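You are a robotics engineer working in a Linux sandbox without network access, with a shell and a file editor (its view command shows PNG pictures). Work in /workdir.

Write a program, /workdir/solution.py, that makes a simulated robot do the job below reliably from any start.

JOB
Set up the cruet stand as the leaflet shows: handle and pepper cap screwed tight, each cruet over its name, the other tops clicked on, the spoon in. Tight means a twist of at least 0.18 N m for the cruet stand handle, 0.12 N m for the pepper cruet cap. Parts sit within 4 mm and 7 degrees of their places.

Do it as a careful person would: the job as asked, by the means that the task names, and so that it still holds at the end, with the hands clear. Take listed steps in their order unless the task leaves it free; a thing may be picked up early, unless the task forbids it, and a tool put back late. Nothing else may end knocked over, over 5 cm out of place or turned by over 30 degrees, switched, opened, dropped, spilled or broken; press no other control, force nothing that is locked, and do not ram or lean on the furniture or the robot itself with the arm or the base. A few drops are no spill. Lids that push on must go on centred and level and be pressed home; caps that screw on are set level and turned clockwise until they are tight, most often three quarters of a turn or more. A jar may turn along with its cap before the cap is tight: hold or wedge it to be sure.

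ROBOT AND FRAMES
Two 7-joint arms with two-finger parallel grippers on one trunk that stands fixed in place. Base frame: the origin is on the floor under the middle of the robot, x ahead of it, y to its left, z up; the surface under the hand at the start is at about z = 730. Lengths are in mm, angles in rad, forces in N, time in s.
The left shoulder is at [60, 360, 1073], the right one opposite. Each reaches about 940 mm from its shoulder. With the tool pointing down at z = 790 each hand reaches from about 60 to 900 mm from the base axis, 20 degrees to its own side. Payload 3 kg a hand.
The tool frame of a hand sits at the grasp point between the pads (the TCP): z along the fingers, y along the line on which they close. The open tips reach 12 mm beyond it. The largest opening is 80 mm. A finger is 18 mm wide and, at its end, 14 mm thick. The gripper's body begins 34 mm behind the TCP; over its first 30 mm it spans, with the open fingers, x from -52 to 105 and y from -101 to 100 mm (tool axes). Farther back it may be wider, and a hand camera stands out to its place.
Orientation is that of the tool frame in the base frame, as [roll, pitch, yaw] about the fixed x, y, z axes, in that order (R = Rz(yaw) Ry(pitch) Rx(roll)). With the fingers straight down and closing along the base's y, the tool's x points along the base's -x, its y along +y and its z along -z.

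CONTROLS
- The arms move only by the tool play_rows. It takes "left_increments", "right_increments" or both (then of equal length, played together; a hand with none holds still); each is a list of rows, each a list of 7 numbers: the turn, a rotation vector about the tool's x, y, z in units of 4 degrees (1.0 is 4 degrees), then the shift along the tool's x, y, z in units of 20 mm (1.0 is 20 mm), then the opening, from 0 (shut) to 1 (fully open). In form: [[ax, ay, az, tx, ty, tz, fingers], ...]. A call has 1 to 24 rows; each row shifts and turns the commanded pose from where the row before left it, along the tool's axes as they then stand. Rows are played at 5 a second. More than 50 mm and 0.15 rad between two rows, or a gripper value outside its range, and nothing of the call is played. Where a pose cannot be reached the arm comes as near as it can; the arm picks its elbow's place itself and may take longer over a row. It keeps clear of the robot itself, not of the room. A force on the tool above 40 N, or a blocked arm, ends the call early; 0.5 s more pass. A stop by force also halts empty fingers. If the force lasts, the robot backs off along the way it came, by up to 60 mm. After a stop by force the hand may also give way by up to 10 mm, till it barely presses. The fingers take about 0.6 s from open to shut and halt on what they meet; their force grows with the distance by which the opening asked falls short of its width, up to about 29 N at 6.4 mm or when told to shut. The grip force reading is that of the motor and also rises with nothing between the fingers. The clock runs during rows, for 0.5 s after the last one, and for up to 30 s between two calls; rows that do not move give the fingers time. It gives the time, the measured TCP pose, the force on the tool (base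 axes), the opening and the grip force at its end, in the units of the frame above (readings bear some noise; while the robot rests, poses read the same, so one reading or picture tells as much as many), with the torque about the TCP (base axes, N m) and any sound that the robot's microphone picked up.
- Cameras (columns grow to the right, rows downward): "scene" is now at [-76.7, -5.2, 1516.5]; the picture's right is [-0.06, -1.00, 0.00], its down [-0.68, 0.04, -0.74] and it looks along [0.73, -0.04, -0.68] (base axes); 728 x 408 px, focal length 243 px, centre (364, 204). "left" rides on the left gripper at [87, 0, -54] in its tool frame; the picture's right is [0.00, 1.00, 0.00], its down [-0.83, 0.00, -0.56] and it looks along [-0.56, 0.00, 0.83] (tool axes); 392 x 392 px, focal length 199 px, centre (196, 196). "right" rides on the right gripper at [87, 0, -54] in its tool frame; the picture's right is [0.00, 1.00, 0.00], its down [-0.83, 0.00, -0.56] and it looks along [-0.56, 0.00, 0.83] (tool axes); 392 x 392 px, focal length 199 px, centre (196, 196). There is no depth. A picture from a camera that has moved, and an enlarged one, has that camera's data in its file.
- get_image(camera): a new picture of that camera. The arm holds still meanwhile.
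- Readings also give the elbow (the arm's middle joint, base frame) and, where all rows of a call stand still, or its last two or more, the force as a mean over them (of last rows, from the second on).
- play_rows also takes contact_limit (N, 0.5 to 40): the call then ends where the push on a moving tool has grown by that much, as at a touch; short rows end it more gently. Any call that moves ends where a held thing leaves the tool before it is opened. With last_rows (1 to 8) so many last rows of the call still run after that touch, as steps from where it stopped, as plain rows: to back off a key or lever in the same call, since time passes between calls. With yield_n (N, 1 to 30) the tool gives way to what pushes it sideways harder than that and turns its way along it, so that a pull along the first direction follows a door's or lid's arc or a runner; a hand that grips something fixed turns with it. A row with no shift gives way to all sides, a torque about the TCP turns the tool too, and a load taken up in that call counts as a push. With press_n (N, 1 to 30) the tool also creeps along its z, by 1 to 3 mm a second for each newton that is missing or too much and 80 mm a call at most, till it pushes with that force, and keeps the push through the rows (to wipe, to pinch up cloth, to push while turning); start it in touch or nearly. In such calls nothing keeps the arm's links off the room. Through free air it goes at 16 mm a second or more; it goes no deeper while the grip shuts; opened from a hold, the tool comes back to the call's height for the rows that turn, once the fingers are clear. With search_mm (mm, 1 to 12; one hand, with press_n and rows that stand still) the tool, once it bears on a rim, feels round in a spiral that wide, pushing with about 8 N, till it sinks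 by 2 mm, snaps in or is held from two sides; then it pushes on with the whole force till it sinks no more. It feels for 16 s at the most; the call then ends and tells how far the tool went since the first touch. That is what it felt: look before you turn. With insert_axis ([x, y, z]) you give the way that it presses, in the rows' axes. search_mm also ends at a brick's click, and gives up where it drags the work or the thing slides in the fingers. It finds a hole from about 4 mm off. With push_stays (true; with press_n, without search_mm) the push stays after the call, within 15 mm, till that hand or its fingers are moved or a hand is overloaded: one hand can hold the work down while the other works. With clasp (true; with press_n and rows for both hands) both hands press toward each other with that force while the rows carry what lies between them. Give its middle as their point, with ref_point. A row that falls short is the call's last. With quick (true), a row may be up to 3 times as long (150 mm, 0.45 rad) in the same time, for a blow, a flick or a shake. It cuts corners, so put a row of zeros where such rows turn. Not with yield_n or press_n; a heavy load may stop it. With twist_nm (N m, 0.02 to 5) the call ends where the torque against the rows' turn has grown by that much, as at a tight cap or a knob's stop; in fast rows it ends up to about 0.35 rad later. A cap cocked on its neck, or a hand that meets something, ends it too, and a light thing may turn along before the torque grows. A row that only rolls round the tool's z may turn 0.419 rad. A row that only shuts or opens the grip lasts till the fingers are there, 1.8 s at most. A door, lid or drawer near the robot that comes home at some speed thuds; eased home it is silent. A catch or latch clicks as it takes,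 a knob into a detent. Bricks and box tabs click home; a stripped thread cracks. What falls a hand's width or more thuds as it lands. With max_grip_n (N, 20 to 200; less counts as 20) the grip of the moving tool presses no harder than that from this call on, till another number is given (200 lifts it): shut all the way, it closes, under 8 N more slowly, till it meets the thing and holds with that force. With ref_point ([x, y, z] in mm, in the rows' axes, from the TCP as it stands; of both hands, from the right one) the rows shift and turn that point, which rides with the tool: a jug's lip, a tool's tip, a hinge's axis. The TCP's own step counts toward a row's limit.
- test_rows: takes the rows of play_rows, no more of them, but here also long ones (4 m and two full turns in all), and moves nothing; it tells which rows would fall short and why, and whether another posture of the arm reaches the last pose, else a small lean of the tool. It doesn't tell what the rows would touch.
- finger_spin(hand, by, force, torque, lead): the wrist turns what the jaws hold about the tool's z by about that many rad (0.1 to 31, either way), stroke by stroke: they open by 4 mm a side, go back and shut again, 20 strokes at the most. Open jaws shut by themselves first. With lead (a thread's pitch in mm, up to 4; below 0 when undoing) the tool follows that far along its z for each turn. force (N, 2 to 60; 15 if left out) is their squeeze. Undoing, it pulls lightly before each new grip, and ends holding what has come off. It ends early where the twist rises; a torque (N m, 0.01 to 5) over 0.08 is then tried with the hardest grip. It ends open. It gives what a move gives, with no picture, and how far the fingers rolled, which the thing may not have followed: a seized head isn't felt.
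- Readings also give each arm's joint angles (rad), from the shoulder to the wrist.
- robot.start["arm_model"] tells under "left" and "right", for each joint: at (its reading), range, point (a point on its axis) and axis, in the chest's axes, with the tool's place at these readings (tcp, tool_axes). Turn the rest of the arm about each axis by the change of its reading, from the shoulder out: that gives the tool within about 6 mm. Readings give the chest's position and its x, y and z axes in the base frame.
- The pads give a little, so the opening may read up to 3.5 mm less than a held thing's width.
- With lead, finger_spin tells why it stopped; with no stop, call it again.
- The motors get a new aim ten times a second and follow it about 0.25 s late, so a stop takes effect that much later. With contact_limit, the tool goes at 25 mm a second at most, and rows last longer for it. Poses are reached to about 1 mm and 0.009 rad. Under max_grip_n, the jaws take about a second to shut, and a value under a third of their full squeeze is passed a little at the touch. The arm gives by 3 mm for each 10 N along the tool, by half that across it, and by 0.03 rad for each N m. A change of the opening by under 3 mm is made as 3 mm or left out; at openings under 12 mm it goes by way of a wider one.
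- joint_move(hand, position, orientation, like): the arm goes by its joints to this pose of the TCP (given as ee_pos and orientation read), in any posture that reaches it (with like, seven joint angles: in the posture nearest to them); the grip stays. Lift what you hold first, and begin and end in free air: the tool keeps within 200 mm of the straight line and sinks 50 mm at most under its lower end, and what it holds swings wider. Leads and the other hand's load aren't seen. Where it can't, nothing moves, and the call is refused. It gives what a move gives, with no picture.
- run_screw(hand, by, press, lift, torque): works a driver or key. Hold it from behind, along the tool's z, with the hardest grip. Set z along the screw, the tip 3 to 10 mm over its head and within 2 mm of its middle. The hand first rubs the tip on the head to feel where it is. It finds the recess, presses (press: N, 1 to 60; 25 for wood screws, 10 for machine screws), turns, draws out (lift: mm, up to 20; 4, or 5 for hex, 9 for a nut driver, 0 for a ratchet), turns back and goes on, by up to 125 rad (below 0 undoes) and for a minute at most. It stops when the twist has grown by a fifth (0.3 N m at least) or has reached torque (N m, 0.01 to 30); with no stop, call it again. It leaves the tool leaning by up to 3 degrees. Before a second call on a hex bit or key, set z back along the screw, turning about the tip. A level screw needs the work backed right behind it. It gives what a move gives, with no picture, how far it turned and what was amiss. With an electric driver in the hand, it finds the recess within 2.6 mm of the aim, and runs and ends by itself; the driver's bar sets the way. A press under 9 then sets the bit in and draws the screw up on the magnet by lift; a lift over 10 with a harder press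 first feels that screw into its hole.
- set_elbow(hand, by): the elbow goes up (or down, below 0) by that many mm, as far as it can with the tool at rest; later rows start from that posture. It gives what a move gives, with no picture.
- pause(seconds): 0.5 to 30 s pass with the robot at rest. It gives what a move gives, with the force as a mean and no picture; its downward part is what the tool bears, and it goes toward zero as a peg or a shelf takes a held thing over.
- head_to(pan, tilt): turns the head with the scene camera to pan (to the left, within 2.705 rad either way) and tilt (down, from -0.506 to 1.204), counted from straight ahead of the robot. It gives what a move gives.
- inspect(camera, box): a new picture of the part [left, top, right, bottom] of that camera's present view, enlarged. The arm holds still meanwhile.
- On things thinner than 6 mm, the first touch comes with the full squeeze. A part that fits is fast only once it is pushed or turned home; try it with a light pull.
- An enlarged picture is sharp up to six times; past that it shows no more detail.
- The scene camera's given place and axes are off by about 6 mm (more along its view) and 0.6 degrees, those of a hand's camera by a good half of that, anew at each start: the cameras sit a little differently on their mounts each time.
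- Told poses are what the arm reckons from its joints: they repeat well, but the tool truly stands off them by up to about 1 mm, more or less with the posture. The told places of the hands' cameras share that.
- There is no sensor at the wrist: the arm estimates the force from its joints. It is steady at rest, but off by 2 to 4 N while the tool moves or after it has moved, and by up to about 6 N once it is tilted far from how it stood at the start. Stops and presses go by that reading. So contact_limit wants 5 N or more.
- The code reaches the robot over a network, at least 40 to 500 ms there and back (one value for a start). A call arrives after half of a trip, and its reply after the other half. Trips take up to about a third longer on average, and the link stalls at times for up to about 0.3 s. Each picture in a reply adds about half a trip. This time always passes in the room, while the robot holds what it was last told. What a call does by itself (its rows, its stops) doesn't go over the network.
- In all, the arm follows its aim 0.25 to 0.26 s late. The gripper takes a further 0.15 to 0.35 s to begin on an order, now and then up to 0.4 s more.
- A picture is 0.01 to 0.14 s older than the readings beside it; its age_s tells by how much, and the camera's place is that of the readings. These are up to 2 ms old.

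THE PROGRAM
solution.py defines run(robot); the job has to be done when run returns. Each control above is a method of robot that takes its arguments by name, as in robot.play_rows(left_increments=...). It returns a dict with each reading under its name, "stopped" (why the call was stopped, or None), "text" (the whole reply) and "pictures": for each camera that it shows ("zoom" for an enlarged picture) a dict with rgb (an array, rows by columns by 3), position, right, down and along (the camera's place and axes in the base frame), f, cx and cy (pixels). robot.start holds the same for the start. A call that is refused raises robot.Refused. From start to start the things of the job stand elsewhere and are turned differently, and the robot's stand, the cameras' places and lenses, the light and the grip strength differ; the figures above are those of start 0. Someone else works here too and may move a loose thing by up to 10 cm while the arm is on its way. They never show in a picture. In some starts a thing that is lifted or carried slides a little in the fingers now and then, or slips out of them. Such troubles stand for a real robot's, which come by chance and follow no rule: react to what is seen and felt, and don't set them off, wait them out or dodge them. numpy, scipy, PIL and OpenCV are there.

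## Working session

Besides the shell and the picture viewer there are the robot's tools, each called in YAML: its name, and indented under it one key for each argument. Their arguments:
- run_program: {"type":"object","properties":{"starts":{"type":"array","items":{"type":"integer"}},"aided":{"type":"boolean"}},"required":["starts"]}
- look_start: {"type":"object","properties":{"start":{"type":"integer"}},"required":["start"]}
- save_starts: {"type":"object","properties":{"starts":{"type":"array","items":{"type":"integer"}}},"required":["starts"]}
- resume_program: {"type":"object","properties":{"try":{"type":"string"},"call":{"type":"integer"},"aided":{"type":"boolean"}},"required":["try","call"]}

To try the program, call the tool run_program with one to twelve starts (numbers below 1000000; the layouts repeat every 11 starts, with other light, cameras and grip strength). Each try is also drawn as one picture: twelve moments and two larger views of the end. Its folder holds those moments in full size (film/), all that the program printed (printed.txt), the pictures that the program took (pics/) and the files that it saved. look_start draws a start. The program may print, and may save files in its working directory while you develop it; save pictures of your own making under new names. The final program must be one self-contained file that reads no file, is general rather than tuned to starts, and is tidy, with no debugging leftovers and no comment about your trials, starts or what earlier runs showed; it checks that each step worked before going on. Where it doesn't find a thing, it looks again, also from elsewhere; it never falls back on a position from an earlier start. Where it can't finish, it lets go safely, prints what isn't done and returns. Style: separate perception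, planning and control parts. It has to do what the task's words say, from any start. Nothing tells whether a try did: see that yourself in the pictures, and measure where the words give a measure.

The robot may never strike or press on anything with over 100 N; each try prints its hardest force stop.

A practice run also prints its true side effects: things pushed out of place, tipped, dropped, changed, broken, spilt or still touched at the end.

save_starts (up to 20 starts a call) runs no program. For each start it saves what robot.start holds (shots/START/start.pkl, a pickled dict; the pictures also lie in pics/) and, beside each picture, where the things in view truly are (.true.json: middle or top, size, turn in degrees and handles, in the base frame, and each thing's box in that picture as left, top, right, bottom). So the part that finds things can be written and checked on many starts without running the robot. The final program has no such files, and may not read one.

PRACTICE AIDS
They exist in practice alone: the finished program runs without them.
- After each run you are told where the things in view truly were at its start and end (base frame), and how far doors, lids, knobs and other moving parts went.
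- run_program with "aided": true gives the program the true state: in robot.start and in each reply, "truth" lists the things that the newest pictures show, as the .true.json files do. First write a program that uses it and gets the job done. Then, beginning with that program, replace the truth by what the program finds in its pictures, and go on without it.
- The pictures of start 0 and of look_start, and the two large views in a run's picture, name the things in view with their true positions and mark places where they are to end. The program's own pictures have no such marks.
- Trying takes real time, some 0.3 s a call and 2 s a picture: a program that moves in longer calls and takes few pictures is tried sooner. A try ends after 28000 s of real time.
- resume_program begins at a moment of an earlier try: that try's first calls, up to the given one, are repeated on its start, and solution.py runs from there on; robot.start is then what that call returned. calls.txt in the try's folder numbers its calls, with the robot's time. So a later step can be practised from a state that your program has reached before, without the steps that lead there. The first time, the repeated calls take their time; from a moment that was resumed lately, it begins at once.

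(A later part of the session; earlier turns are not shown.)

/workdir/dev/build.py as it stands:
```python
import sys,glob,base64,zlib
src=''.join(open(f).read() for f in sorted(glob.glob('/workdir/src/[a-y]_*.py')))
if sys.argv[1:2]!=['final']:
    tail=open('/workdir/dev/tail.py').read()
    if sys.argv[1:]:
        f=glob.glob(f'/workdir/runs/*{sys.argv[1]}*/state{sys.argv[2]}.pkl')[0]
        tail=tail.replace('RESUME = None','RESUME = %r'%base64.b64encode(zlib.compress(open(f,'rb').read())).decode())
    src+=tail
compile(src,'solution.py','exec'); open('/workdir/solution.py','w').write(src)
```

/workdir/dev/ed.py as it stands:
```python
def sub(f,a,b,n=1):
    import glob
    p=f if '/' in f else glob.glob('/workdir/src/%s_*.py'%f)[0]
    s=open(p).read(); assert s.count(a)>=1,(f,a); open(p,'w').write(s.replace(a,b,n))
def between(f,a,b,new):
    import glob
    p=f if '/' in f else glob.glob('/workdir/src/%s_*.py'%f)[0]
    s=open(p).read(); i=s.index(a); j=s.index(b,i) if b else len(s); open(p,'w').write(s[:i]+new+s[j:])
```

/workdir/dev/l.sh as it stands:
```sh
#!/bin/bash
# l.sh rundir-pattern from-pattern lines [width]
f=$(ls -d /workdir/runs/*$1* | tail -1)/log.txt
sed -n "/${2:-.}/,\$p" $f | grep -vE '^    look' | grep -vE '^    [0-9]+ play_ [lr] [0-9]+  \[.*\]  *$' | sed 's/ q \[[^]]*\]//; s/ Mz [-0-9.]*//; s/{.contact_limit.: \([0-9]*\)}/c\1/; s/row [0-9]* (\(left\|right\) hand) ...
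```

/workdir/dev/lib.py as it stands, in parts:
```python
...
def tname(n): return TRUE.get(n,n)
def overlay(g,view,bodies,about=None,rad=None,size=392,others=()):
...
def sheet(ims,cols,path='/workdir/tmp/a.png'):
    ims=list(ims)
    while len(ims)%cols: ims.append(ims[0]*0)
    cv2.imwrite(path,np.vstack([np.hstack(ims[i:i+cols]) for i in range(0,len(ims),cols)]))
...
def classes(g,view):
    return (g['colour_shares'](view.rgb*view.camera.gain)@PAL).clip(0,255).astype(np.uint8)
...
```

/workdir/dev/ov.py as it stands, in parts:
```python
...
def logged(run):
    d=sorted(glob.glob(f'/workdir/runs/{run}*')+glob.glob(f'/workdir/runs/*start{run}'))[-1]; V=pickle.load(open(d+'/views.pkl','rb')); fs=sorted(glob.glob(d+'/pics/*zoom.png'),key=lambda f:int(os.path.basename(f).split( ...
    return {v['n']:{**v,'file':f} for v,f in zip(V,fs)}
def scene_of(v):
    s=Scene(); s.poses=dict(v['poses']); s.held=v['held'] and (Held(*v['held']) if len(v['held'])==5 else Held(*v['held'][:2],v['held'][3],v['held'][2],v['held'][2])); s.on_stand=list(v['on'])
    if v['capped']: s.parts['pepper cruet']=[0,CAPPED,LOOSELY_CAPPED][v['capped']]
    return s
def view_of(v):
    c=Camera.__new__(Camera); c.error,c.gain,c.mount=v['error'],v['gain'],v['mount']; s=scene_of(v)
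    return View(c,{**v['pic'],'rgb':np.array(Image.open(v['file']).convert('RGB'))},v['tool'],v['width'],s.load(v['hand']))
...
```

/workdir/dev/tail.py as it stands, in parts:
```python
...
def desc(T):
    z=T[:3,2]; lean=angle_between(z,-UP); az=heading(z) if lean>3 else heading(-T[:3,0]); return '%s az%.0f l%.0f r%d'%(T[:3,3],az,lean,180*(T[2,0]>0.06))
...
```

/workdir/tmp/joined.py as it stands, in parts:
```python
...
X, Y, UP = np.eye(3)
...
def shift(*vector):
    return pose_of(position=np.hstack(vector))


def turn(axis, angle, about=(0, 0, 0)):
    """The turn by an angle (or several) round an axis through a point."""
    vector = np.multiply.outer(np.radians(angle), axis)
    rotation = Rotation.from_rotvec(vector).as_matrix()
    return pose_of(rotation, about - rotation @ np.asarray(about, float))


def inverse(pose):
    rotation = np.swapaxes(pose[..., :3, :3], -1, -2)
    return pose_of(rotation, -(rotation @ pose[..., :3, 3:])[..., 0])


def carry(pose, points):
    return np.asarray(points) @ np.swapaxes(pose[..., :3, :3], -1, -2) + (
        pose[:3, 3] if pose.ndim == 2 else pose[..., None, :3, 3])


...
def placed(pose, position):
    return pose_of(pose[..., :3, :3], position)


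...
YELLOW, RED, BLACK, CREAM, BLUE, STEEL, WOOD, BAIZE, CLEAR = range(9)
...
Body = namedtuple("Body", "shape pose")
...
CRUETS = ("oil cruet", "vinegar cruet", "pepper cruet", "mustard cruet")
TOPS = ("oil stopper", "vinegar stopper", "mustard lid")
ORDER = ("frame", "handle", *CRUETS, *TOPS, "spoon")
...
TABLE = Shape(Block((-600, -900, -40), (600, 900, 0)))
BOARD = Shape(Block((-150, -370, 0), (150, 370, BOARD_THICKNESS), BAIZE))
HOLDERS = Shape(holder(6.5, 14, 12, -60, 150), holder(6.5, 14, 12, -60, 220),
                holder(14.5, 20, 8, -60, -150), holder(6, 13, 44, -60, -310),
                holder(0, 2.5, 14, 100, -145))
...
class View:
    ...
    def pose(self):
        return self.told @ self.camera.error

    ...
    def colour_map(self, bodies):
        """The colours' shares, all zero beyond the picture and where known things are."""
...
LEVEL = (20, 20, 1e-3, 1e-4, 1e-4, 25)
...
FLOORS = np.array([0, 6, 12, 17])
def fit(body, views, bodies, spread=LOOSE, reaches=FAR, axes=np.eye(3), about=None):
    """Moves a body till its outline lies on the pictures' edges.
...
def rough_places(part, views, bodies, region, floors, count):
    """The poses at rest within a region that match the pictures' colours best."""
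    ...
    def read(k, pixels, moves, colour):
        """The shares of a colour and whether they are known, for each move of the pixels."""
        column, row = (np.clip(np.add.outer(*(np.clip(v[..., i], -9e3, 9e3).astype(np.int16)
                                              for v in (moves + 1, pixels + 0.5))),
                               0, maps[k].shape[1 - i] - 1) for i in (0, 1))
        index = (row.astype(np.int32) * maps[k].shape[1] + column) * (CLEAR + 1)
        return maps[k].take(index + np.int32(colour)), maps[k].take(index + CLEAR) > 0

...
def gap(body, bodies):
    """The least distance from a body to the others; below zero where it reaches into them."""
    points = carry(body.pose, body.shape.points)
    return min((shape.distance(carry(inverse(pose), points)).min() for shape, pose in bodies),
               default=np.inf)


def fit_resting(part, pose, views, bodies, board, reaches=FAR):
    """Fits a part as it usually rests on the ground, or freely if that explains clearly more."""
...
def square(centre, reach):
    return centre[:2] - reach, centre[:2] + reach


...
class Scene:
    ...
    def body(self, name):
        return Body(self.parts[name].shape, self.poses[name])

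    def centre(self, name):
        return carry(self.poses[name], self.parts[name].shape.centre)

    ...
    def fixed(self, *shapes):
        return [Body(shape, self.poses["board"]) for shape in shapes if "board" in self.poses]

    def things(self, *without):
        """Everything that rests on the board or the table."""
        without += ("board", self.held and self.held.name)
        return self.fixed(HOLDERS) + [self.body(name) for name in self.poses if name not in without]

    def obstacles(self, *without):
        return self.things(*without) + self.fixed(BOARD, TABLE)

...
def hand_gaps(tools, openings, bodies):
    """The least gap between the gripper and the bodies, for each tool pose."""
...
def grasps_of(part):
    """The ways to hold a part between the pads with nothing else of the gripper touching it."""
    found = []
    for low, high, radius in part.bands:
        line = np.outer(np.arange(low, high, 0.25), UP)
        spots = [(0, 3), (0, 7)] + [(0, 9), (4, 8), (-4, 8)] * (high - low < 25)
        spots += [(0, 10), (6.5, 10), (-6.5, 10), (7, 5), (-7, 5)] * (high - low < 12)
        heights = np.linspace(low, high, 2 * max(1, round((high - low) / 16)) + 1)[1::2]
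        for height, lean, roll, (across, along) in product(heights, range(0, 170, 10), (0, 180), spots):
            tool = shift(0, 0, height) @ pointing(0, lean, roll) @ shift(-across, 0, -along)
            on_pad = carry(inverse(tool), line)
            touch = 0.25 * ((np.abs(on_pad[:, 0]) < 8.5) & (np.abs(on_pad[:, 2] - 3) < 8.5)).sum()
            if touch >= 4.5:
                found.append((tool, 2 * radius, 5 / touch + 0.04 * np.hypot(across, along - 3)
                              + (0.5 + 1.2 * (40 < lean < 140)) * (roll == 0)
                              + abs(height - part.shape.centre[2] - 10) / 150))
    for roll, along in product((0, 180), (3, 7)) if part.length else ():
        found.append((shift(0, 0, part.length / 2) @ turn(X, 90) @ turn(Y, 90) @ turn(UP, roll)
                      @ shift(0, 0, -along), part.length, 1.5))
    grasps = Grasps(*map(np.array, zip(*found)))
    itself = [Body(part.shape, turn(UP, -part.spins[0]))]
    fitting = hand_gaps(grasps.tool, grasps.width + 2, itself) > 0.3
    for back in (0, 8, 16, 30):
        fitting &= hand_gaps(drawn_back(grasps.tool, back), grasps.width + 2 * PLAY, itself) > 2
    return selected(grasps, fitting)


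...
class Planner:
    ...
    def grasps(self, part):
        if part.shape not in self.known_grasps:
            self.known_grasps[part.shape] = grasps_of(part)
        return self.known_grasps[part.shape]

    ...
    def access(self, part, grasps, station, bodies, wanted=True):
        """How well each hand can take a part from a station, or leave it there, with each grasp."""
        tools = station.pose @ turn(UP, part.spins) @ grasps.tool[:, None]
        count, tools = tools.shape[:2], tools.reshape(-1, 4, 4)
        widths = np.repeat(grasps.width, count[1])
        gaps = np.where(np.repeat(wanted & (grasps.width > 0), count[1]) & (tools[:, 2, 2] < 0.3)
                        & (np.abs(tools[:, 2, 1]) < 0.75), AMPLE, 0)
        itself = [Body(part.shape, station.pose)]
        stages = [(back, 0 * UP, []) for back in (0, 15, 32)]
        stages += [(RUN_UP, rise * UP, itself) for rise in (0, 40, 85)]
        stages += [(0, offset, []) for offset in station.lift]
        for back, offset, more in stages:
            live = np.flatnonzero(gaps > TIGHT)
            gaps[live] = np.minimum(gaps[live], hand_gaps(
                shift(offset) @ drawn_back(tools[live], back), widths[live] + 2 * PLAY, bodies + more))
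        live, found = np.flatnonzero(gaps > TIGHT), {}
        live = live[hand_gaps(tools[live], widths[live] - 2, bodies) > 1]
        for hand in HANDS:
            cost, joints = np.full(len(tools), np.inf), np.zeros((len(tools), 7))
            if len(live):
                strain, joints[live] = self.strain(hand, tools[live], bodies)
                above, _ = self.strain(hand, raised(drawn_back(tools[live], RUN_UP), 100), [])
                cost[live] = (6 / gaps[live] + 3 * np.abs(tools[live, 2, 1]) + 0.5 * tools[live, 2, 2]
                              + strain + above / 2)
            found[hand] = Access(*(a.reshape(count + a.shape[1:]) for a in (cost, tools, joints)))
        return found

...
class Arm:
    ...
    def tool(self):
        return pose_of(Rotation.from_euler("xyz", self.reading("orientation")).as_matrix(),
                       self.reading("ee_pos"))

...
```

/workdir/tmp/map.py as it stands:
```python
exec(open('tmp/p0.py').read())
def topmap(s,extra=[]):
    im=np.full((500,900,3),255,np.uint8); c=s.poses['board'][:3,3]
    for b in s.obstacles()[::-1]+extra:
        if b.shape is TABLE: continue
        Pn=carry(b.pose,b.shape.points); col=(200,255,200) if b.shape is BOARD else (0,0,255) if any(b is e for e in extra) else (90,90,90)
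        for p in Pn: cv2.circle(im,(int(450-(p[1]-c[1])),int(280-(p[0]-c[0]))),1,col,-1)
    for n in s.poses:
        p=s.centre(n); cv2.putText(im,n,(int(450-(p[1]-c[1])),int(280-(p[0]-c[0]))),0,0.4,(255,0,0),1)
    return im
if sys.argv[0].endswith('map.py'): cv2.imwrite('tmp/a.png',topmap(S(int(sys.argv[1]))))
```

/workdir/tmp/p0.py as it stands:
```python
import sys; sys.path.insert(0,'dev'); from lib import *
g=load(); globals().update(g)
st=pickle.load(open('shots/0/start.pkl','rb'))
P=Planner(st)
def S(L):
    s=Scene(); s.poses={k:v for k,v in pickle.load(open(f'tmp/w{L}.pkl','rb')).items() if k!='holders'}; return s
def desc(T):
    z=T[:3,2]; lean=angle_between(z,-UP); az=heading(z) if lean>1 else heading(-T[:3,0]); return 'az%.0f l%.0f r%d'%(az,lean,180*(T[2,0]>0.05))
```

```bash
cd /workdir && export OMP_NUM_THREADS=1 OPENBLAS_NUM_THREADS=1 && cat > tmp/t20.py <<'EOF'
exec(open('tmp/map.py').read())
s=S(1); n='vinegar stopper'; part=s.parts[n]; ob=s.obstacles(n)
print(s.poses[n], gap(s.body(n),[b for b in ob if b.shape not in (BOARD,TABLE)]))
G=P.grasps(part); tools=(s.poses[n]@turn(UP,part.spins)@G.tool[:,None]); W=np.repeat(G.width,tools.shape[1]); tools=tools.reshape(-1,4,4)
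ok=(tools[:,2,2]<0.3)&(np.abs(tools[:,2,1])<0.75); tools,W=tools[ok],W[ok]
a=hand_gaps(tools,W+10,ob); b=hand_gaps(tools,W-2,ob)
for i in np.argsort(-a)[:12]: print(desc(tools[i]),(inverse(s.poses[n])@tools[i])[:3,3],W[i],a[i].round(1),b[i].round(1))
im=topmap(s); cv2.imwrite('tmp/a.png',cv2.resize(im[230:430,230:530],None,fx=3,fy=3))
EOF
python tmp/t20.py
```

```text
[[ -0.2   -0.01  -0.98 721.61]
 [ -0.98   0.     0.2  132.58]
 [  0.     1.    -0.01 755.96]
 [  0.     0.     0.     1.  ]] -0.5
az-99 l15 r180 [-1.81  6.76 21.5 ] 43.0 4.0 1.0
az-102 l1 r0 [-0.   7.  21.5] 43.0 3.7 0.8
az-100 l30 r180 [-3.5   6.06 21.5 ] 43.0 3.5 0.0
az76 l15 r180 [ 1.81  6.76 21.5 ] 43.0 3.5 -0.2
az77 l30 r180 [ 3.5   6.06 21.5 ] 43.0 3.5 1.2
az-99 l15 r180 [-0.78  2.9  21.5 ] 43.0 3.3 1.0
az76 l15 r180 [ 0.78  2.9  21.5 ] 43.0 2.8 -1.0
az-100 l30 r180 [-1.5  2.6 21.5] 43.0 2.0 0.5
az77 l30 r180 [ 1.5  2.6 21.5] 43.0 2.0 -2.2
az-102 l1 r0 [-0.   3.  21.5] 43.0 1.8 0.8
az168 l39 r180 [ 0.    3.48 -6.06] 12.3 0.5 0.5
az168 l49 r180 [ 0.    1.45 -6.49] 12.3 0.3 0.3
```

View /workdir/tmp/a.png

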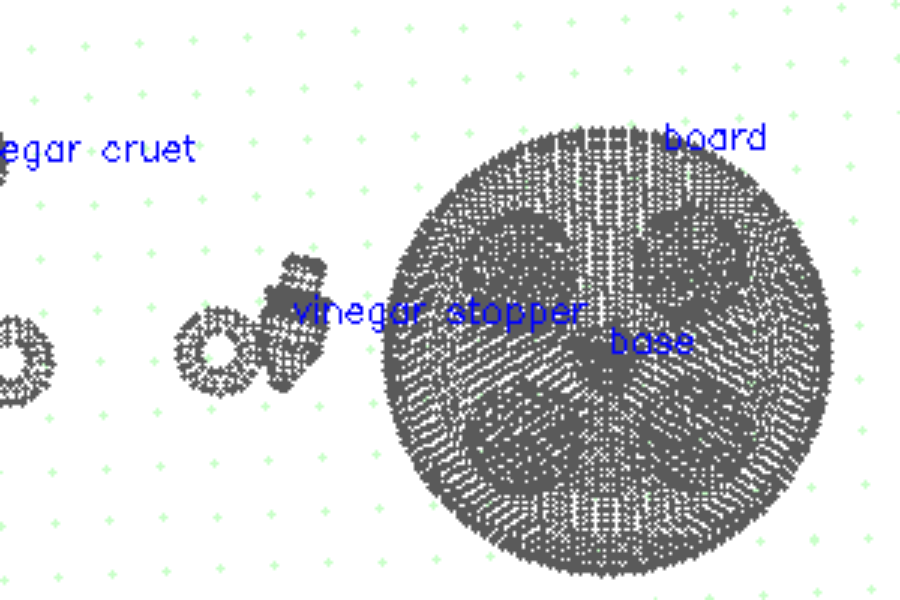

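```bash
cd /workdir && export OMP_NUM_THREADS=1 OPENBLAS_NUM_THREADS=1 && cat > tmp/e.py <<'EOF'
exec(open('dev/ed.py').read())
sub('d','''        live = live[hand_gaps(tools[live], widths[live] - 2, bodies) > 1]
''','''        movable = [body for body in bodies if body.shape is not HOLDERS]
        live = live[hand_gaps(tools[live], widths[live] - 2, movable) > 1]
''')
sub('d','''    for roll, along in product((0, 180), (3, 7)) if part.length else ():''','''    for roll, across, along in product((0, 180), (-4, 0, 4), (3, 7)) if part.length else ():''')
sub('d','''@ shift(0, 0, -along), part.length, 1.5))''','''@ shift(across, 0, -along), part.length, 1.5 + 0.04 * abs(across)))''')
EOF
python tmp/e.py; python tmp/p1.py 1 | grep -E "vinegar stopper|NO PLAN"; python dev/build.py
```

```text
   vinegar stopper l h22 az-99 l15 r0 -> az-88 l30 r0 SPOT [846.  98.] t91 [5. 5.] 18s
   vinegar stopper l h30 az0 l1 r0 -> az1 l90 r0  [10.  4.] 3s
```

run_program:
  starts: [115,116,117,118,119,120]
  aided: true

```text
start 115: the program ran to its end; ended at 2118 s after 1154 calls; force stops 0; side effects: none; picture: runs/036_start115/film.png
truly, at the start (base frame, mm): cruet stand base middle [736.0, 112.0, 782.0], turned -89.0 degrees; cruet ring frame middle [851.0, -201.0, 752.0], turned 49.0 degrees; oil cruet middle [849.0, 112.0, 784.0], turned -95.0 degrees; vinegar cruet middle [664.0, 443.0, 784.0], turned 152.0 degrees; pepper cruet middle [875.0, 393.0, 777.0], turned -122.0 degrees; mustard cruet middle [852.0, 240.0, 774.0], turned -42.0 degrees; mustard spoon middle [726.0, -219.0, 751.0], turned -131.0 degrees; cruet stand handle middle [643.0, -57.0, 749.0], turned 7.0 degrees; oil stopper middle [613.0, 178.0, 752.0], turned -160.0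 degrees; vinegar stopper middle [738.0, 219.0, 752.0], turned 2.0 degrees; pepper cruet cap middle [632.0, -174.0, 755.0], turned 50.0 degrees; mustard cruet lid middle [774.0, -34.0, 750.0], turned 54.0 degrees; green baize board middle [736.0, 112.0, 758.0], turned -89.0 degrees
truly, at the end (base frame, mm): cruet stand base middle [693.0, 71.0, 782.0], turned -88.0 degrees; cruet ring frame middle [692.0, 71.0, 797.0], turned 92.0 degrees; oil cruet middle [719.0, 101.0, 798.0], turned -137.0 degrees; vinegar cruet middle [665.0, 42.0, 798.0], turned 100.0 degrees; pepper cruet middle [722.0, 45.0, 791.0], turned -66.0 degrees; mustard cruet middle [662.0, 99.0, 788.0], turned -71.0 degrees; mustard spoon middle [662.0, 99.0, 822.0], turned 106.0 degrees; cruet stand handle middle [693.0, 71.0, 866.0], turned 103.0 degrees; oil stopper middle [719.0, 101.0, 847.0], turned 85.0 degrees; vinegar stopper middle [665.0, 42.0, 850.0], turned -110.0 degrees; pepper cruet cap middle [722.0, 45.0, 829.0], turned -12.0 degrees; mustard cruet lid middle [662.0, 99.0, 822.0], turned -78.0 degrees
While trying to mount the frame: the base is no longer where it was.
frame short 2.8
handle short 0.1
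handle 0.35000000000000003 -4.653028331742121
pepper cap short 0.2
cap 0.54
oil cruet short -2.7
vinegar cruet short -0.0
pepper cruet short 0.3
mustard cruet short 0.3
oil stopper short 9.3
oil stopper short 9.5
oil stopper short 10.4
oil stopper short 11.1
oil stopper short 0.3
vinegar stopper short 1.0
mustard lid short 1.1
spoon short -0.9

start 116: the program ran to its end; ended at 1756 s after 978 calls; force stops 0; side effects: none; picture: runs/036_start116/film.png
truly, at the start (base frame, mm): cruet stand base middle [745.0, 40.0, 782.0], turned -90.0 degrees; cruet ring frame middle [863.0, -224.0, 752.0], turned 160.0 degrees; oil cruet middle [796.0, 218.0, 784.0], turned -117.0 degrees; vinegar cruet middle [647.0, 344.0, 784.0], turned 23.0 degrees; pepper cruet middle [821.0, 473.0, 748.0], turned -3.0 degrees; mustard cruet middle [882.0, 240.0, 774.0], turned 25.0 degrees; mustard spoon middle [747.0, -134.0, 756.0], turned 143.0 degrees; cruet stand handle middle [761.0, -128.0, 749.0], turned 92.0 degrees; oil stopper middle [637.0, 178.0, 752.0], turned 84.0 degrees; vinegar stopper middle [715.0, 162.0, 752.0], turned 29.0 degrees; pepper cruet cap middle [715.0, -221.0, 755.0], turned 51.0 degrees; mustard cruet lid middle [624.0, -150.0, 750.0], turned -78.0 degrees; green baize board middle [745.0, 40.0, 758.0], turned -90.0 degrees
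truly, at the end (base frame, mm): cruet stand base middle [744.0, 39.0, 782.0], turned -91.0 degrees; cruet ring frame middle [744.0, 39.0, 797.0], turned 179.0 degrees; oil cruet middle [773.0, 67.0, 798.0], turned -137.0 degrees; vinegar cruet middle [716.0, 11.0, 798.0], turned -17.0 degrees; pepper cruet middle [772.0, 11.0, 791.0], turned 66.0 degrees; mustard cruet middle [717.0, 67.0, 788.0], turned 0.0 degrees; mustard spoon middle [735.0, -145.0, 751.0], turned 64.0 degrees; cruet stand handle middle [744.0, 39.0, 866.0], turned 86.0 degrees; oil stopper middle [637.0, 178.0, 752.0], turned 84.0 degrees; vinegar stopper middle [715.0, 162.0, 752.0], turned 29.0 degrees; pepper cruet cap middle [772.0, 11.0, 829.0], turned -28.0 degrees; mustard cruet lid middle [624.0, -150.0, 750.0], turned -78.0 degrees
While trying to find the things: the base was not found.
frame short 3.0
handle short -0.9
handle 0.18 -0.43412849024198863
handle 0.43999999999999995 -20.43412849024199
While trying to set the cap on: the left grip is 0 mm wide instead of 27.
pepper cap short 1.0
cap 0.44999999999999996
oil cruet short -1.7
vinegar cruet short 1.2
pepper cruet short 0.8
mustard cruet short 0.9
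While trying to mount the oil stopper: the oil stopper is no longer where it was.
While trying to mount the oil stopper: the oil stopper is no longer where it was.
While trying to mount the oil stopper: the oil stopper is no longer where it was.
While trying to mount the oil stopper: the oil stopper is no longer where it was.
Not done: mount the oil stopper; click the oil stopper on; mount the vinegar stopper; click the vinegar stopper on; mount the mustard lid; click the mustard lid on; mount the spoon; check the stand

start 117: the program ran to its end; ended at 1917 s after 1059 calls; force stops 0; side effects: none; picture: runs/036_start117/film.png
truly, at the start (base frame, mm): cruet stand base middle [745.0, 40.0, 782.0], turned -90.0 degrees; cruet ring frame middle [871.0, -182.0, 752.0], turned -95.0 degrees; oil cruet middle [872.0, 253.0, 784.0], turned 96.0 degrees; vinegar cruet middle [746.0, 315.0, 784.0], turned -170.0 degrees; pepper cruet middle [795.0, 234.0, 777.0], turned 60.0 degrees; mustard cruet middle [890.0, 96.0, 774.0], turned -70.0 degrees; mustard spoon middle [632.0, -273.0, 751.0], turned -107.0 degrees; cruet stand handle middle [614.0, -200.0, 749.0], turned -92.0 degrees; oil stopper middle [629.0, -2.0, 752.0], turned -21.0 degrees; vinegar stopper middle [714.0, 192.0, 752.0], turned -1.0 degrees; pepper cruet cap middle [720.0, -305.0, 755.0], turned 131.0 degrees; mustard cruet lid middle [686.0, -226.0, 750.0], turned -138.0 degrees; green baize board middle [745.0, 40.0, 758.0], turned -90.0 degrees
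truly, at the end (base frame, mm): cruet stand base middle [744.0, 39.0, 782.0], turned -87.0 degrees; cruet ring frame middle [744.0, 40.0, 797.0], turned -88.0 degrees; oil cruet middle [771.0, 70.0, 798.0], turned 43.0 degrees; vinegar cruet middle [717.0, 9.0, 798.0], turned 145.0 degrees; pepper cruet middle [773.0, 13.0, 791.0], turned 125.0 degrees; mustard cruet middle [714.0, 66.0, 788.0], turned -48.0 degrees; mustard spoon middle [714.0, 66.0, 822.0], turned 84.0 degrees; cruet stand handle middle [744.0, 39.0, 866.0], turned 86.0 degrees; oil stopper middle [771.0, 70.0, 847.0], turned 70.0 degrees; vinegar stopper middle [717.0, 9.0, 850.0], turned -46.0 degrees; pepper cruet cap middle [773.0, 13.0, 829.0], turned 28.0 degrees; mustard cruet lid middle [714.0, 66.0, 822.0], turned -97.0 degrees
frame short 2.3
handle short -5.7
handle 0.16 -0.5013048650205576
handle 0.47 -20.501304865020558
pepper cap short 0.1
cap 0.26
oil cruet short -2.4
vinegar cruet short 0.3
pepper cruet short 0.6
mustard cruet short 1.0
oil stopper short 2.5
vinegar stopper short 2.8
mustard lid short 0.3
spoon short -1.1

start 118: the program ran to its end; ended at 3701 s after 1825 calls; force stops 0; side effects: none; picture: runs/036_start118/film.png
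truly, at the start (base frame, mm): cruet stand base middle [745.0, 40.0, 782.0], turned -90.0 degrees; cruet ring frame middle [785.0, -186.0, 752.0], turned 174.0 degrees; oil cruet middle [798.0, 400.0, 784.0], turned 116.0 degrees; vinegar cruet middle [543.0, 227.0, 747.0], turned -95.0 degrees; pepper cruet middle [884.0, 44.0, 777.0], turned 126.0 degrees; mustard cruet middle [880.0, 380.0, 774.0], turned 82.0 degrees; mustard spoon middle [674.0, -162.0, 751.0], turned -155.0 degrees; cruet stand handle middle [617.0, -270.0, 749.0], turned 150.0 degrees; oil stopper middle [731.0, 363.0, 752.0], turned -85.0 degrees; vinegar stopper middle [716.0, 197.0, 752.0], turned 9.0 degrees; pepper cruet cap middle [738.0, -315.0, 755.0], turned -105.0 degrees; mustard cruet lid middle [626.0, -128.0, 750.0], turned 78.0 degrees; green baize board middle [745.0, 40.0, 758.0], turned -90.0 degrees
truly, at the end (base frame, mm): cruet stand base middle [747.0, 41.0, 782.0], turned -93.0 degrees; cruet ring frame middle [747.0, 42.0, 797.0], turned 177.0 degrees; oil cruet middle [775.0, 69.0, 798.0], turned 91.0 degrees; vinegar cruet middle [716.0, 15.0, 798.0], turned 149.0 degrees; pepper cruet middle [773.0, 13.0, 791.0], turned -175.0 degrees; mustard cruet middle [719.0, 71.0, 788.0], turned 47.0 degrees; mustard spoon middle [719.0, 71.0, 822.0], turned 42.0 degrees; cruet stand handle middle [747.0, 41.0, 866.0], turned 98.0 degrees; oil stopper middle [775.0, 69.0, 847.0], turned 99.0 degrees; vinegar stopper middle [716.0, 15.0, 850.0], turned -173.0 degrees; pepper cruet cap middle [773.0, 13.0, 829.0], turned 147.0 degrees; mustard cruet lid middle [719.0, 71.0, 822.0], turned 138.0 degrees
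While trying to make room: the pepper cruet is no longer where it was.
frame short 2.3
handle short 0.2
handle 0.27999999999999997 -0.3966896891434999
pepper cap short 0.8
cap 0.6
oil cruet short 0.2
vinegar cruet short -1.2
pepper cruet short -0.2
mustard cruet short 1.0
oil stopper short 0.9
vinegar stopper short 0.2
While trying to mount the mustard lid: the mustard lid did not get there.
While trying to mount the mustard lid: the mustard lid did not get there.
mustard lid short 1.1
spoon short -0.4

start 119: the program ran to its end; ended at 2474 s after 1287 calls; force stops 0; side effects: none; picture: runs/036_start119/film.png
truly, at the start (base frame, mm): cruet stand base middle [746.0, -86.0, 782.0], turned -89.0 degrees; cruet ring frame middle [855.0, -362.0, 752.0], turned -162.0 degrees; oil cruet middle [793.0, 221.0, 784.0], turned 104.0 degrees; vinegar cruet middle [537.0, -10.0, 749.0], turned 90.0 degrees; pepper cruet middle [885.0, 81.0, 777.0], turned -5.0 degrees; mustard cruet middle [887.0, 242.0, 774.0], turned -154.0 degrees; mustard spoon middle [635.0, -260.0, 751.0], turned -76.0 degrees; cruet stand handle middle [640.0, -408.0, 749.0], turned 173.0 degrees; oil stopper middle [622.0, 164.0, 752.0], turned -102.0 degrees; vinegar stopper middle [752.0, 30.0, 752.0], turned 2.0 degrees; pepper cruet cap middle [739.0, -318.0, 755.0], turned -18.0 degrees; mustard cruet lid middle [687.0, -237.0, 751.0], turned -89.0 degrees; green baize board middle [746.0, -86.0, 758.0], turned -89.0 degrees
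truly, at the end (base frame, mm): cruet stand base middle [748.0, -86.0, 782.0], turned -91.0 degrees; cruet ring frame middle [748.0, -87.0, 797.0], turned 178.0 degrees; oil cruet middle [777.0, -58.0, 798.0], turned 100.0 degrees; vinegar cruet middle [719.0, -113.0, 798.0], turned 34.0 degrees; pepper cruet middle [774.0, -115.0, 791.0], turned -131.0 degrees; mustard cruet middle [721.0, -58.0, 788.0], turned 165.0 degrees; mustard spoon middle [720.0, -58.0, 822.0], turned 94.0 degrees; cruet stand handle middle [748.0, -86.0, 866.0], turned 84.0 degrees; oil stopper middle [777.0, -58.0, 847.0], turned 81.0 degrees; vinegar stopper middle [719.0, -113.0, 850.0], turned -171.0 degrees; pepper cruet cap middle [774.0, -115.0, 829.0], turned 87.0 degrees; mustard cruet lid middle [721.0, -58.0, 822.0], turned 158.0 degrees
frame short 2.3
While trying to mount the handle: the right arm found no way by its joints.
While trying to mount the handle: the right arm found no way by its joints.
handle short 11.7
handle short 0.4
handle 0.09 0.00010594523809004386
handle 0.47000000000000003 -19.99989405476191
pepper cap short -0.4
cap 0.4
oil cruet short 1.2
vinegar cruet short 1.0
While trying to mount the pepper cruet: the right grip is 0 mm wide instead of 34.
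pepper cruet short 0.4
mustard cruet short 3.4
oil stopper short 9.9
oil stopper short 10.1
oil stopper short 10.4
oil stopper short 10.6
oil stopper short 10.6
oil stopper short 0.0
vinegar stopper short 1.8
mustard lid short 2.5
spoon short -0.1

start 120: the program ran to its end; ended at 2564 s after 1394 calls; force stops 0; side effects: none; picture: runs/036_start120/film.png
truly, at the start (base frame, mm): cruet stand base middle [745.0, -10.0, 782.0], turned -90.0 degrees; cruet ring frame middle [795.0, -358.0, 752.0], turned 3.0 degrees; oil cruet middle [882.0, 257.0, 784.0], turned -143.0 degrees; vinegar cruet middle [627.0, 133.0, 784.0], turned -146.0 degrees; pepper cruet middle [894.0, -39.0, 777.0], turned 168.0 degrees; mustard cruet middle [768.0, 277.0, 774.0], turned -52.0 degrees; mustard spoon middle [619.0, -333.0, 751.0], turned -126.0 degrees; cruet stand handle middle [826.0, -185.0, 749.0], turned 2.0 degrees; oil stopper middle [616.0, 254.0, 752.0], turned 86.0 degrees; vinegar stopper middle [763.0, 102.0, 752.0], turned -95.0 degrees; pepper cruet cap middle [624.0, -214.0, 755.0], turned 54.0 degrees; mustard cruet lid middle [907.0, -186.0, 744.0], turned -121.0 degrees; green baize board middle [745.0, -10.0, 758.0], turned -90.0 degrees
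truly, at the end (base frame, mm): cruet stand base middle [745.0, -10.0, 782.0], turned -92.0 degrees; cruet ring frame middle [744.0, -10.0, 797.0], turned -2.0 degrees; oil cruet middle [774.0, 18.0, 798.0], turned -116.0 degrees; vinegar cruet middle [715.0, -37.0, 798.0], turned -170.0 degrees; pepper cruet middle [772.0, -39.0, 791.0], turned 147.0 degrees; mustard cruet middle [718.0, 21.0, 788.0], turned -69.0 degrees; mustard spoon middle [718.0, 20.0, 822.0], turned 81.0 degrees; cruet stand handle middle [745.0, -10.0, 866.0], turned 83.0 degrees; oil stopper middle [774.0, 18.0, 847.0], turned 98.0 degrees; vinegar stopper middle [715.0, -37.0, 850.0], turned 169.0 degrees; pepper cruet cap middle [772.0, -39.0, 829.0], turned -50.0 degrees; mustard cruet lid middle [718.0, 21.0, 822.0], turned -164.0 degrees
frame short 2.4
While trying to mount the handle: the right arm found no way by its joints.
While trying to mount the handle: the right arm found no way by its joints.
handle short 1.1
handle 0.1 -0.27000799569513845
handle 0.43000000000000005 -20.27000799569514
pepper cap short 0.0
cap 0.33000000000000007
oil cruet short 35.4
oil cruet short 35.5
oil cruet short 35.9
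oil cruet short 35.4
oil cruet short 35.1
oil cruet short 35.0
oil cruet short 35.0
oil cruet short 31.0
oil cruet short 31.0
oil cruet short 31.1
oil cruet short 31.7
oil cruet short 31.6
oil cruet short 31.6
oil cruet short 31.9
oil cruet short 31.8
oil cruet short 31.7
oil cruet short 32.4
oil cruet short 32.2
oil cruet short 32.3
oil cruet short 32.0
oil cruet short 31.9
oil cruet short 31.9
oil cruet short 30.4
oil cruet short 30.4
oil cruet short 30.4
oil cruet short 30.9
oil cruet short 30.9
oil cruet short 30.9
While trying to mount the oil cruet: the oil cruet would not go on.
oil cruet short 34.9
oil cruet short 35.0
oil cruet short 35.1
oil cruet short 35.2
oil cruet short 34.7
oil cruet short 31.5
oil cruet short -1.1
vinegar cruet short 0.9
pepper cruet short 0.8
mustard cruet short 0.7
oil stopper short 1.8
vinegar stopper short 2.8
mustard lid short -0.5
spoon short -0.1
```

```bash
cd /workdir; export OMP_NUM_THREADS=1 OPENBLAS_NUM_THREADS=1; dev/l.sh start116 "===== mount the oil stopper" 8; grep -A30 "===== mount the oil stopper" runs/*start116/log.txt | grep "^    look" | head -4; dev/l.sh start116 "===== set the cap on" 16;  dev/l.sh start116 "===== find the" 8 200 xxx
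```

```text
===== mount the oil stopper () call 853 [1298s]
study oil stopper [1298s]
   find oil stopper True s0.32 err [ 3.2 -1.4  0.9] t82/82 y139/84@0
reach_for oil stopper left [645.8 183.  763.1] az-131 l22 r0 -> [776.3  75.8 857. ] az-106 l60 r180 [1315s]
   refit oil stopper True s0.30 err [ 0.4 -3.1  0.9] t82/82 y133/84@0
   refit oil stopper False s0.46 err [ 0.4 -3.1  0.9] t82/82 y133/84@0
!!!!! MISHAP the oil stopper is no longer where it was
recover [1323s]
    look 860 pic 146
    look 867 pic 147
    look 876 pic 148
    look 879 pic 149
===== set the cap on () call 403 [677s]
study pepper cruet [677s]
   find pepper cruet True s0.25 err [ -0.9 -15.9   1.2] t90/91 y-3/-3@0
study pepper cruet [691s]
   find pepper cruet True s0.24 err [ -1.  -15.6   1.2] t90/91 y-3/-3@0
reach_for pepper cruet left [818.3 422.  755.4] az87 l20 r0 -> [ 681.7 -164.3  815.7] az-60 l70 r180 [700s]
   refit pepper cruet True s0.25 err [ -0.6 -15.9   1.2] t90/91 y-3/-3@0
   refit pepper cruet True s0.26 err [ -0.6 -16.1   1.2] t90/91 y-3/-3@0
    441 play_ l 10 c8 [818.7 418.4 762.8] az88 l20 r0 F [-0.3  0.1  0. ] w 37.0  
    442 play_ l 3 c8 [818.2 421.6 755. ] az87 l20 r0 F [-1.4  0.5 -1. ] w 37.0  
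!!!!! MISHAP the left grip is 0 mm wide instead of 27
recover [713s]
    447 play_ l 22 c10 [817.1 404.8 861.5] az87 l20 r0 F [-0.2  1.3 -2.7] w 9.9  
find_stand [716s]
   find_stand True err [0.9 0.  0.2] t0/0 y-1/-91@0
   notice_strays ['base', 'frame', 'handle']
===== find the things () call 0 [0s]
    2 joint l 0  [ 640.   300.1 1149.8] az0 l20 r180 F [ 0.7  1.1 -1.9] w 80.0  
    10 joint r 0  [ 639.8 -299.9 1149.5] az-1 l20 r180 F [ 0.8 -0.2  0.3] w 80.0  
!!!!! MISHAP the base was not found
recover [18s]
===== find the things () call 16 [18s]
    18 joint l 0  [ 589.4  269.8 1150.2] az-0 l20 r180 F [ 0.7  1.7 -0.2] w 80.0  
    26 joint r 0  [ 589.7 -270.2 1150. ] az-0 l20 r180 F [ 2.8 -1.2 -0.6] w 80.0  
```

```bash
cd /workdir && export OMP_NUM_THREADS=1 OPENBLAS_NUM_THREADS=1; grep -A40 "===== set the cap on" runs/*start116/log.txt | grep "^    look" | head -6 | tr '\n' ' '; grep -E "find (oil stopper|pepper cruet)" runs/*start116/log.txt | cut -c1-90; S=440 C=4 python dev/ov.py 116 860,867,876,879,$(grep -A40 "===== set the cap on" runs/*start116/log.txt | grep "^    look" | sed -n '3,6p' | awk '{print $2}' | paste -sd,)
```

```text
    look 413 pic 68     look 420 pic 69     look 424 pic 70     look 428 pic 71     look 437 pic 72     look 440 pic 73    find oil stopper True s0.37 err [ 6.6 -0.5  0.9] t82/82 y152/84@0
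   find pepper cruet True s0.23 err [ -1.5 -20.5   1.2] t90/91 y-4/-3@0
   find pepper cruet True s0.25 err [ -0.9 -15.9   1.2] t90/91 y-3/-3@0
   find pepper cruet True s0.24 err [ -1.  -15.6   1.2] t90/91 y-3/-3@0
   find pepper cruet True s0.25 err [5.9 0.4 1.2] t90/91 y178/-3@0
   find pepper cruet True s0.26 err [5.7 0.5 1.2] t90/91 y178/-3@0
   find pepper cruet True s0.50 err [0.1 0.3 0.2] t0/0 y-151/-23@0
   find pepper cruet True s0.43 err [0.5 0.9 0.2] t0/0 y-151/-23@0
   find pepper cruet True s0.36 err [ 0.7 -0.3  0.2] t0/0 y-45/83@0
   find oil stopper True s0.32 err [ 3.2 -1.4  0.9] t82/82 y139/84@0
   find oil stopper True s0.34 err [ 2.6 -2.6  0.9] t82/82 y137/84@0
   find oil stopper True s0.36 err [ 2.5 -2.6  0.9] t82/82 y139/84@0
   find oil stopper True s0.34 err [ 2.3 -2.5  0.9] t82/82 y135/84@0
```

View /workdir/tmp/a.png

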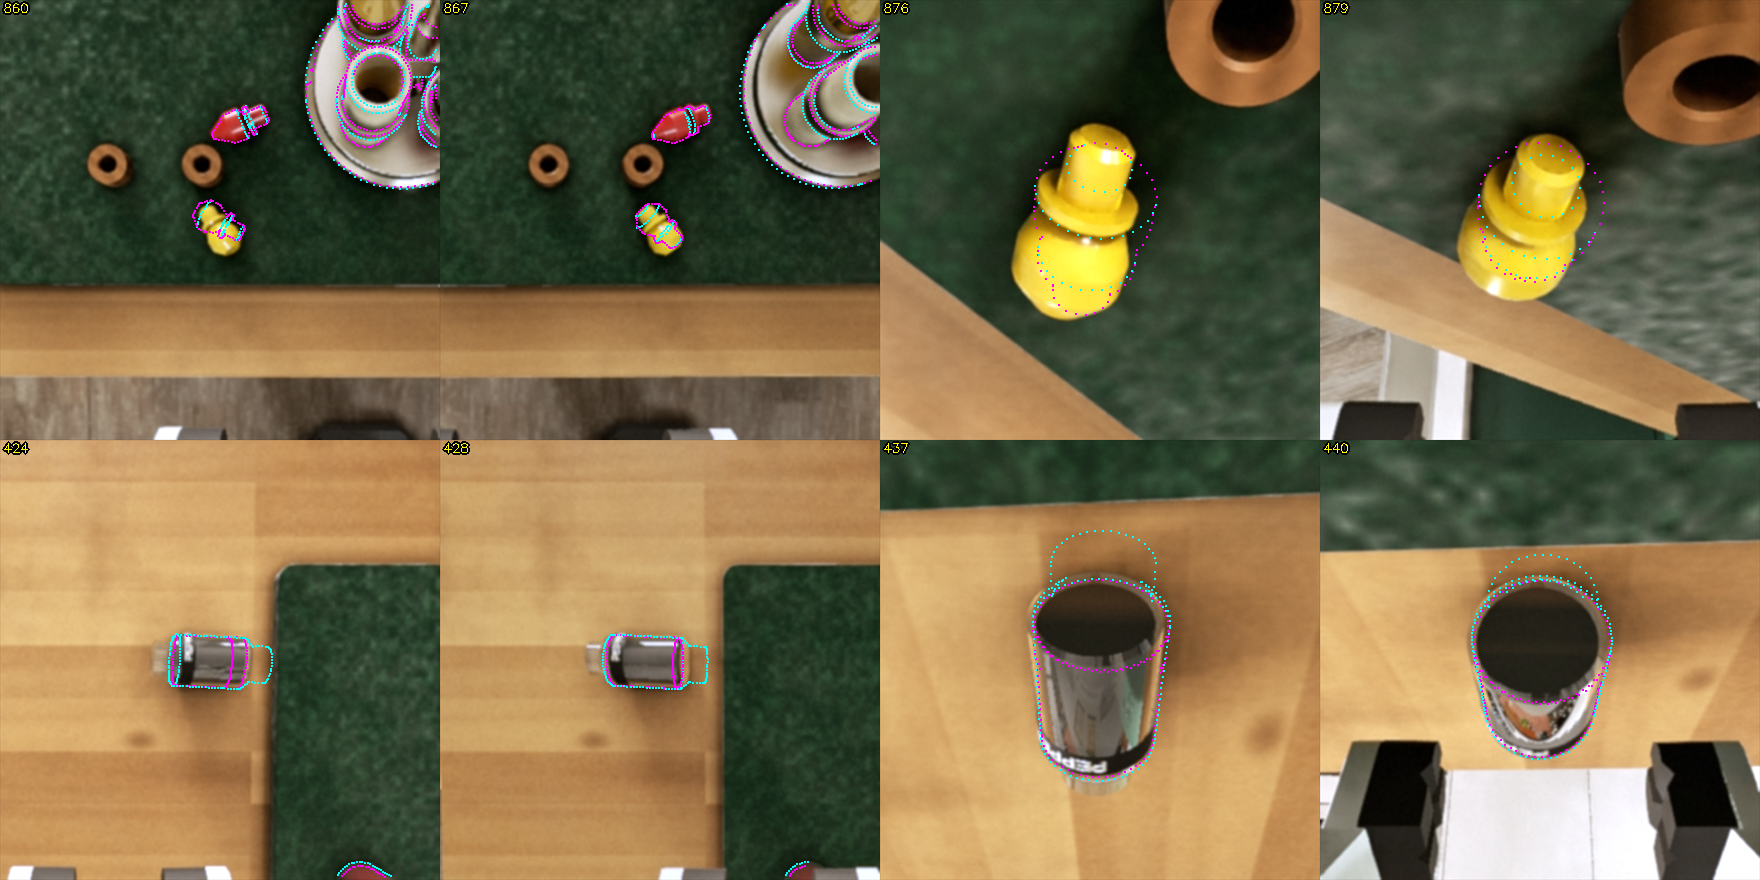

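```bash
cd /workdir && export OMP_NUM_THREADS=1 OPENBLAS_NUM_THREADS=1; cat > tmp/t21.py <<'EOF'
import sys; sys.argv=['x']; exec(open('dev/ov.py').read())
Lg=logged('116'); ims=[]
for n,ks in (('oil stopper',(860,867)),('pepper cruet',(424,428))):
    s=scene_of(Lg[ks[0]]); V=[view_of(Lg[k]) for k in ks]; part=s.parts[n]; t=Lg[ks[0]]['truth'][tname(n)]; print(t, V[0].camera.gain)
    B=s.things(n); board=s.poses['board']
    for leaning in (0,1):
      for p in rough_places(part._replace(tilts=part.tilts+(30,60,110)*leaning),V,B,square(s.centre(n),140),board[2,3]+FLOORS,5):
        f=fit_resting(part,p,V,B,board); print(n,leaning,carry(p,part.shape.centre)-t['centre'],p[:3,2],'->',carry(f.pose,part.shape.centre)-t['centre'],f.pose[:3,2],'%.2f %.0f'%(f.support,f.seen))
    for z in (part.shape.centre[2],26):
      p=turn(UP,180,carry(s.poses[n],z*UP))@s.poses[n]; f=fit_resting(part,p,V,B,board); print('flip',carry(f.pose,part.shape.centre)-t['centre'],f.pose[:3,2],'%.2f %.0f'%(f.support,f.seen))
    ims+=[classes(g,V[0]),overlay(g,V[0],[Body(part.shape,f.pose)],s.centre(n),60)]
sheet(ims,4)
EOF
python tmp/t21.py
```

```text
{'name': 'oil stopper', 'centre': [637.0, 178.0, 752.0], 'size': [23.0, 23.0, 37.0], 'yaw': 84.0, 'tilt': 82, 'foot_top_z': [737.0, 768.0]} [1.11 1.17 1.3 ]
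oil stopper 0 [-7.44 -4.55 -3.34] [0. 0. 1.] -> [-6.05 -5.34  8.66] [0. 0. 1.] 0.26 257
oil stopper 0 [-9.44 -4.55  8.66] [ 0. -0. -1.] -> [-5.61 -4.13  8.66] [ 0. -0. -1.] 0.32 263
oil stopper 0 [8.56 5.45 8.66] [ 0. -0. -1.] -> [10.31  5.7   8.66] [ 0.  0. -1.] 0.27 268
oil stopper 0 [10.56  7.45 -3.34] [ 0. -0. -1.] -> [10.36  5.55  8.66] [ 0.  0. -1.] 0.26 268
oil stopper 0 [ 4.48 -1.91  5.93] [0.48 0.87 0.14] -> [ 2.22 -1.82  0.93] [0.63 0.76 0.14] 0.32 300
oil stopper 1 [-7.86 -3.06 -3.6 ] [ 0.29 -0.41  0.87] -> [-7.79 -3.04  8.66] [-0.  0.  1.] 0.29 254
oil stopper 1 [-7.44 -4.55 -3.34] [0. 0. 1.] -> [-6.05 -5.34  8.66] [0. 0. 1.] 0.26 257
oil stopper 1 [8.55 4.93 2.4 ] [-0.47 -0.17  0.87] -> [8.87 8.   8.66] [ 0. -0.  1.] 0.29 248
oil stopper 1 [-6.16 -8.6   2.4 ] [-0.15  0.48  0.87] -> [-5.69 -6.29  8.66] [0. 0. 1.] 0.28 253
oil stopper 1 [-9.44 -4.55  8.66] [ 0. -0. -1.] -> [-5.61 -4.13  8.66] [ 0. -0. -1.] 0.32 263
flip [ 4.68 -1.57  0.93] [-0.63 -0.77  0.14] 0.30 285
flip [15.52 13.41  0.93] [-0.58 -0.81  0.14] 0.25 286
{'name': 'pepper cruet', 'centre': [821.0, 473.0, 748.0], 'size': [38.0, 38.0, 70.0], 'yaw': -3.0, 'tilt': 91, 'foot_top_z': [721.0, 776.0]} [1.11 1.17 1.3 ]
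pepper cruet 0 [  0.07 -12.15  18.24] [-1.    0.05  0.  ] -> [  0.97 -12.96   1.24] [-1.    0.08 -0.  ] 0.20 668
pepper cruet 0 [  2.07 -10.15   7.24] [-1.    0.05  0.  ] -> [  1.13 -12.96   1.24] [-1.    0.09 -0.  ] 0.19 668
pepper cruet 0 [  3.58 -12.93  13.24] [-0.1  -0.99  0.  ] -> [  5.56 -16.31   1.24] [-0.02 -1.   -0.  ] 0.24 681
pepper cruet 0 [  5.58 -16.93   1.24] [-0.1  -0.99  0.  ] -> [  5.55 -16.38   1.24] [-0.02 -1.   -0.  ] 0.24 681
pepper cruet 0 [ 6.57  1.13 13.24] [0.1  0.99 0.  ] -> [5.92 0.46 1.24] [0.03 1.   0.  ] 0.26 678
pepper cruet 1 [  0.07 -12.15  18.24] [-1.    0.05  0.  ] -> [  0.97 -12.96   1.24] [-1.    0.08 -0.  ] 0.20 668
pepper cruet 1 [  2.07 -10.15   7.24] [-1.    0.05  0.  ] -> [  1.13 -12.96   1.24] [-1.    0.09 -0.  ] 0.19 668
pepper cruet 1 [  5.72 -12.61  12.79] [-0.93  0.14 -0.34] -> [  3.51 -12.77   1.24] [-0.99  0.11  0.  ] 0.19 668
pepper cruet 1 [  5.72 -11.19  12.79] [-0.93 -0.14 -0.34] -> [  4.83 -10.82   1.24] [-0.99 -0.13  0.  ] 0.18 668
pepper cruet 1 [  3.58 -12.93  13.24] [-0.1  -0.99  0.  ] -> [  5.56 -16.31   1.24] [-0.02 -1.   -0.  ] 0.24 681
flip [ -1.04 -13.51   1.24] [ 0.03  1.   -0.  ] 0.19 678
flip [-0.17  0.5   1.24] [0.05 1.   0.  ] 0.27 678
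```

View /workdir/tmp/a.png

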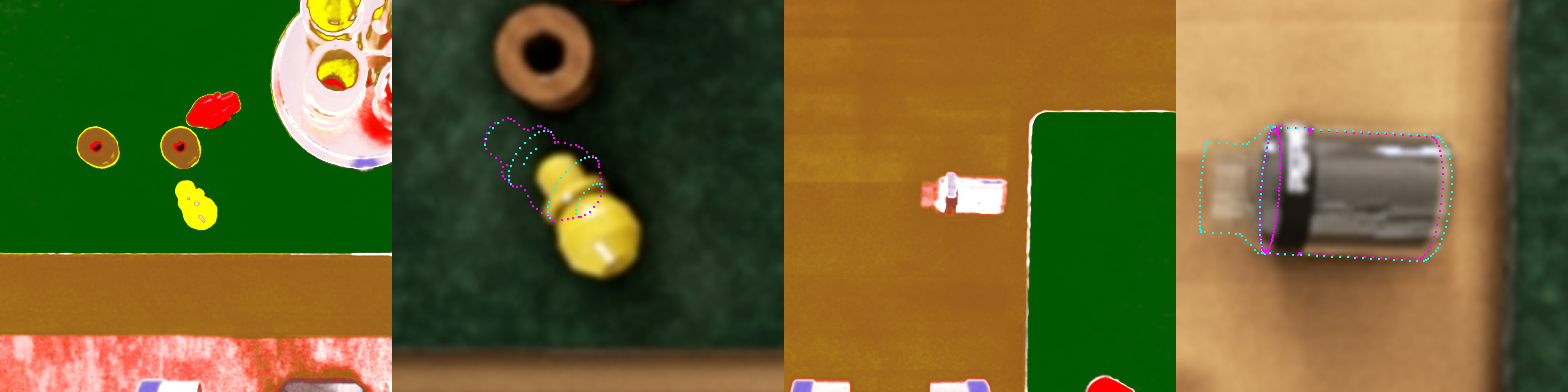

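```bash
cd /workdir && export OMP_NUM_THREADS=1 OPENBLAS_NUM_THREADS=1; cat > tmp/t21.py <<'EOF'
import sys; sys.argv=['x']; exec(open('dev/ov.py').read())
Lg=logged('116'); ims=[]; n='oil stopper'; ks=(860,867)
s=scene_of(Lg[ks[0]]); V=[view_of(Lg[k]) for k in ks]; part=s.parts[n]; t=Lg[ks[0]]['truth'][tname(n)]
B=s.things(n); board=s.poses['board']; print(board[:3,3],V[0].camera.error)
R=turn(UP,-62)@turn(X,82); p=placed(R,t['centre']-carry(R,part.shape.centre)); print(p[:3,2])
for vs in (V[:1],V[1:],V):
    f=fit(Body(part.shape,p),vs,B,LEVEL); print(carry(f.pose,part.shape.centre)-t['centre'],f.pose[:3,2],'%.2f %.0f'%(f.support,f.seen))
for v in V: ims+=[overlay(g,v,[Body(part.shape,p)]+s.fixed(HOLDERS),s.centre(n),60), cv2.resize(v.colour_map(B)[...,[YELLOW,CLEAR,BAIZE]],(392,392))]
sheet(ims,4)
EOF
python tmp/t21.py
```

```text
[745.12  40.31 730.16] [[ 1.    0.    0.   -1.59]
 [-0.    1.    0.   -1.57]
 [-0.   -0.    1.    1.42]
 [ 0.    0.    0.    1.  ]]
[-0.87 -0.46  0.14]
[1.06 0.61 0.  ] [-0.87 -0.47  0.14] 0.40 138
[ 1.36 -0.79  0.  ] [-0.87 -0.47  0.14] 0.37 148
[ 1.19 -0.11  0.  ] [-0.87 -0.47  0.14] 0.38 286
```

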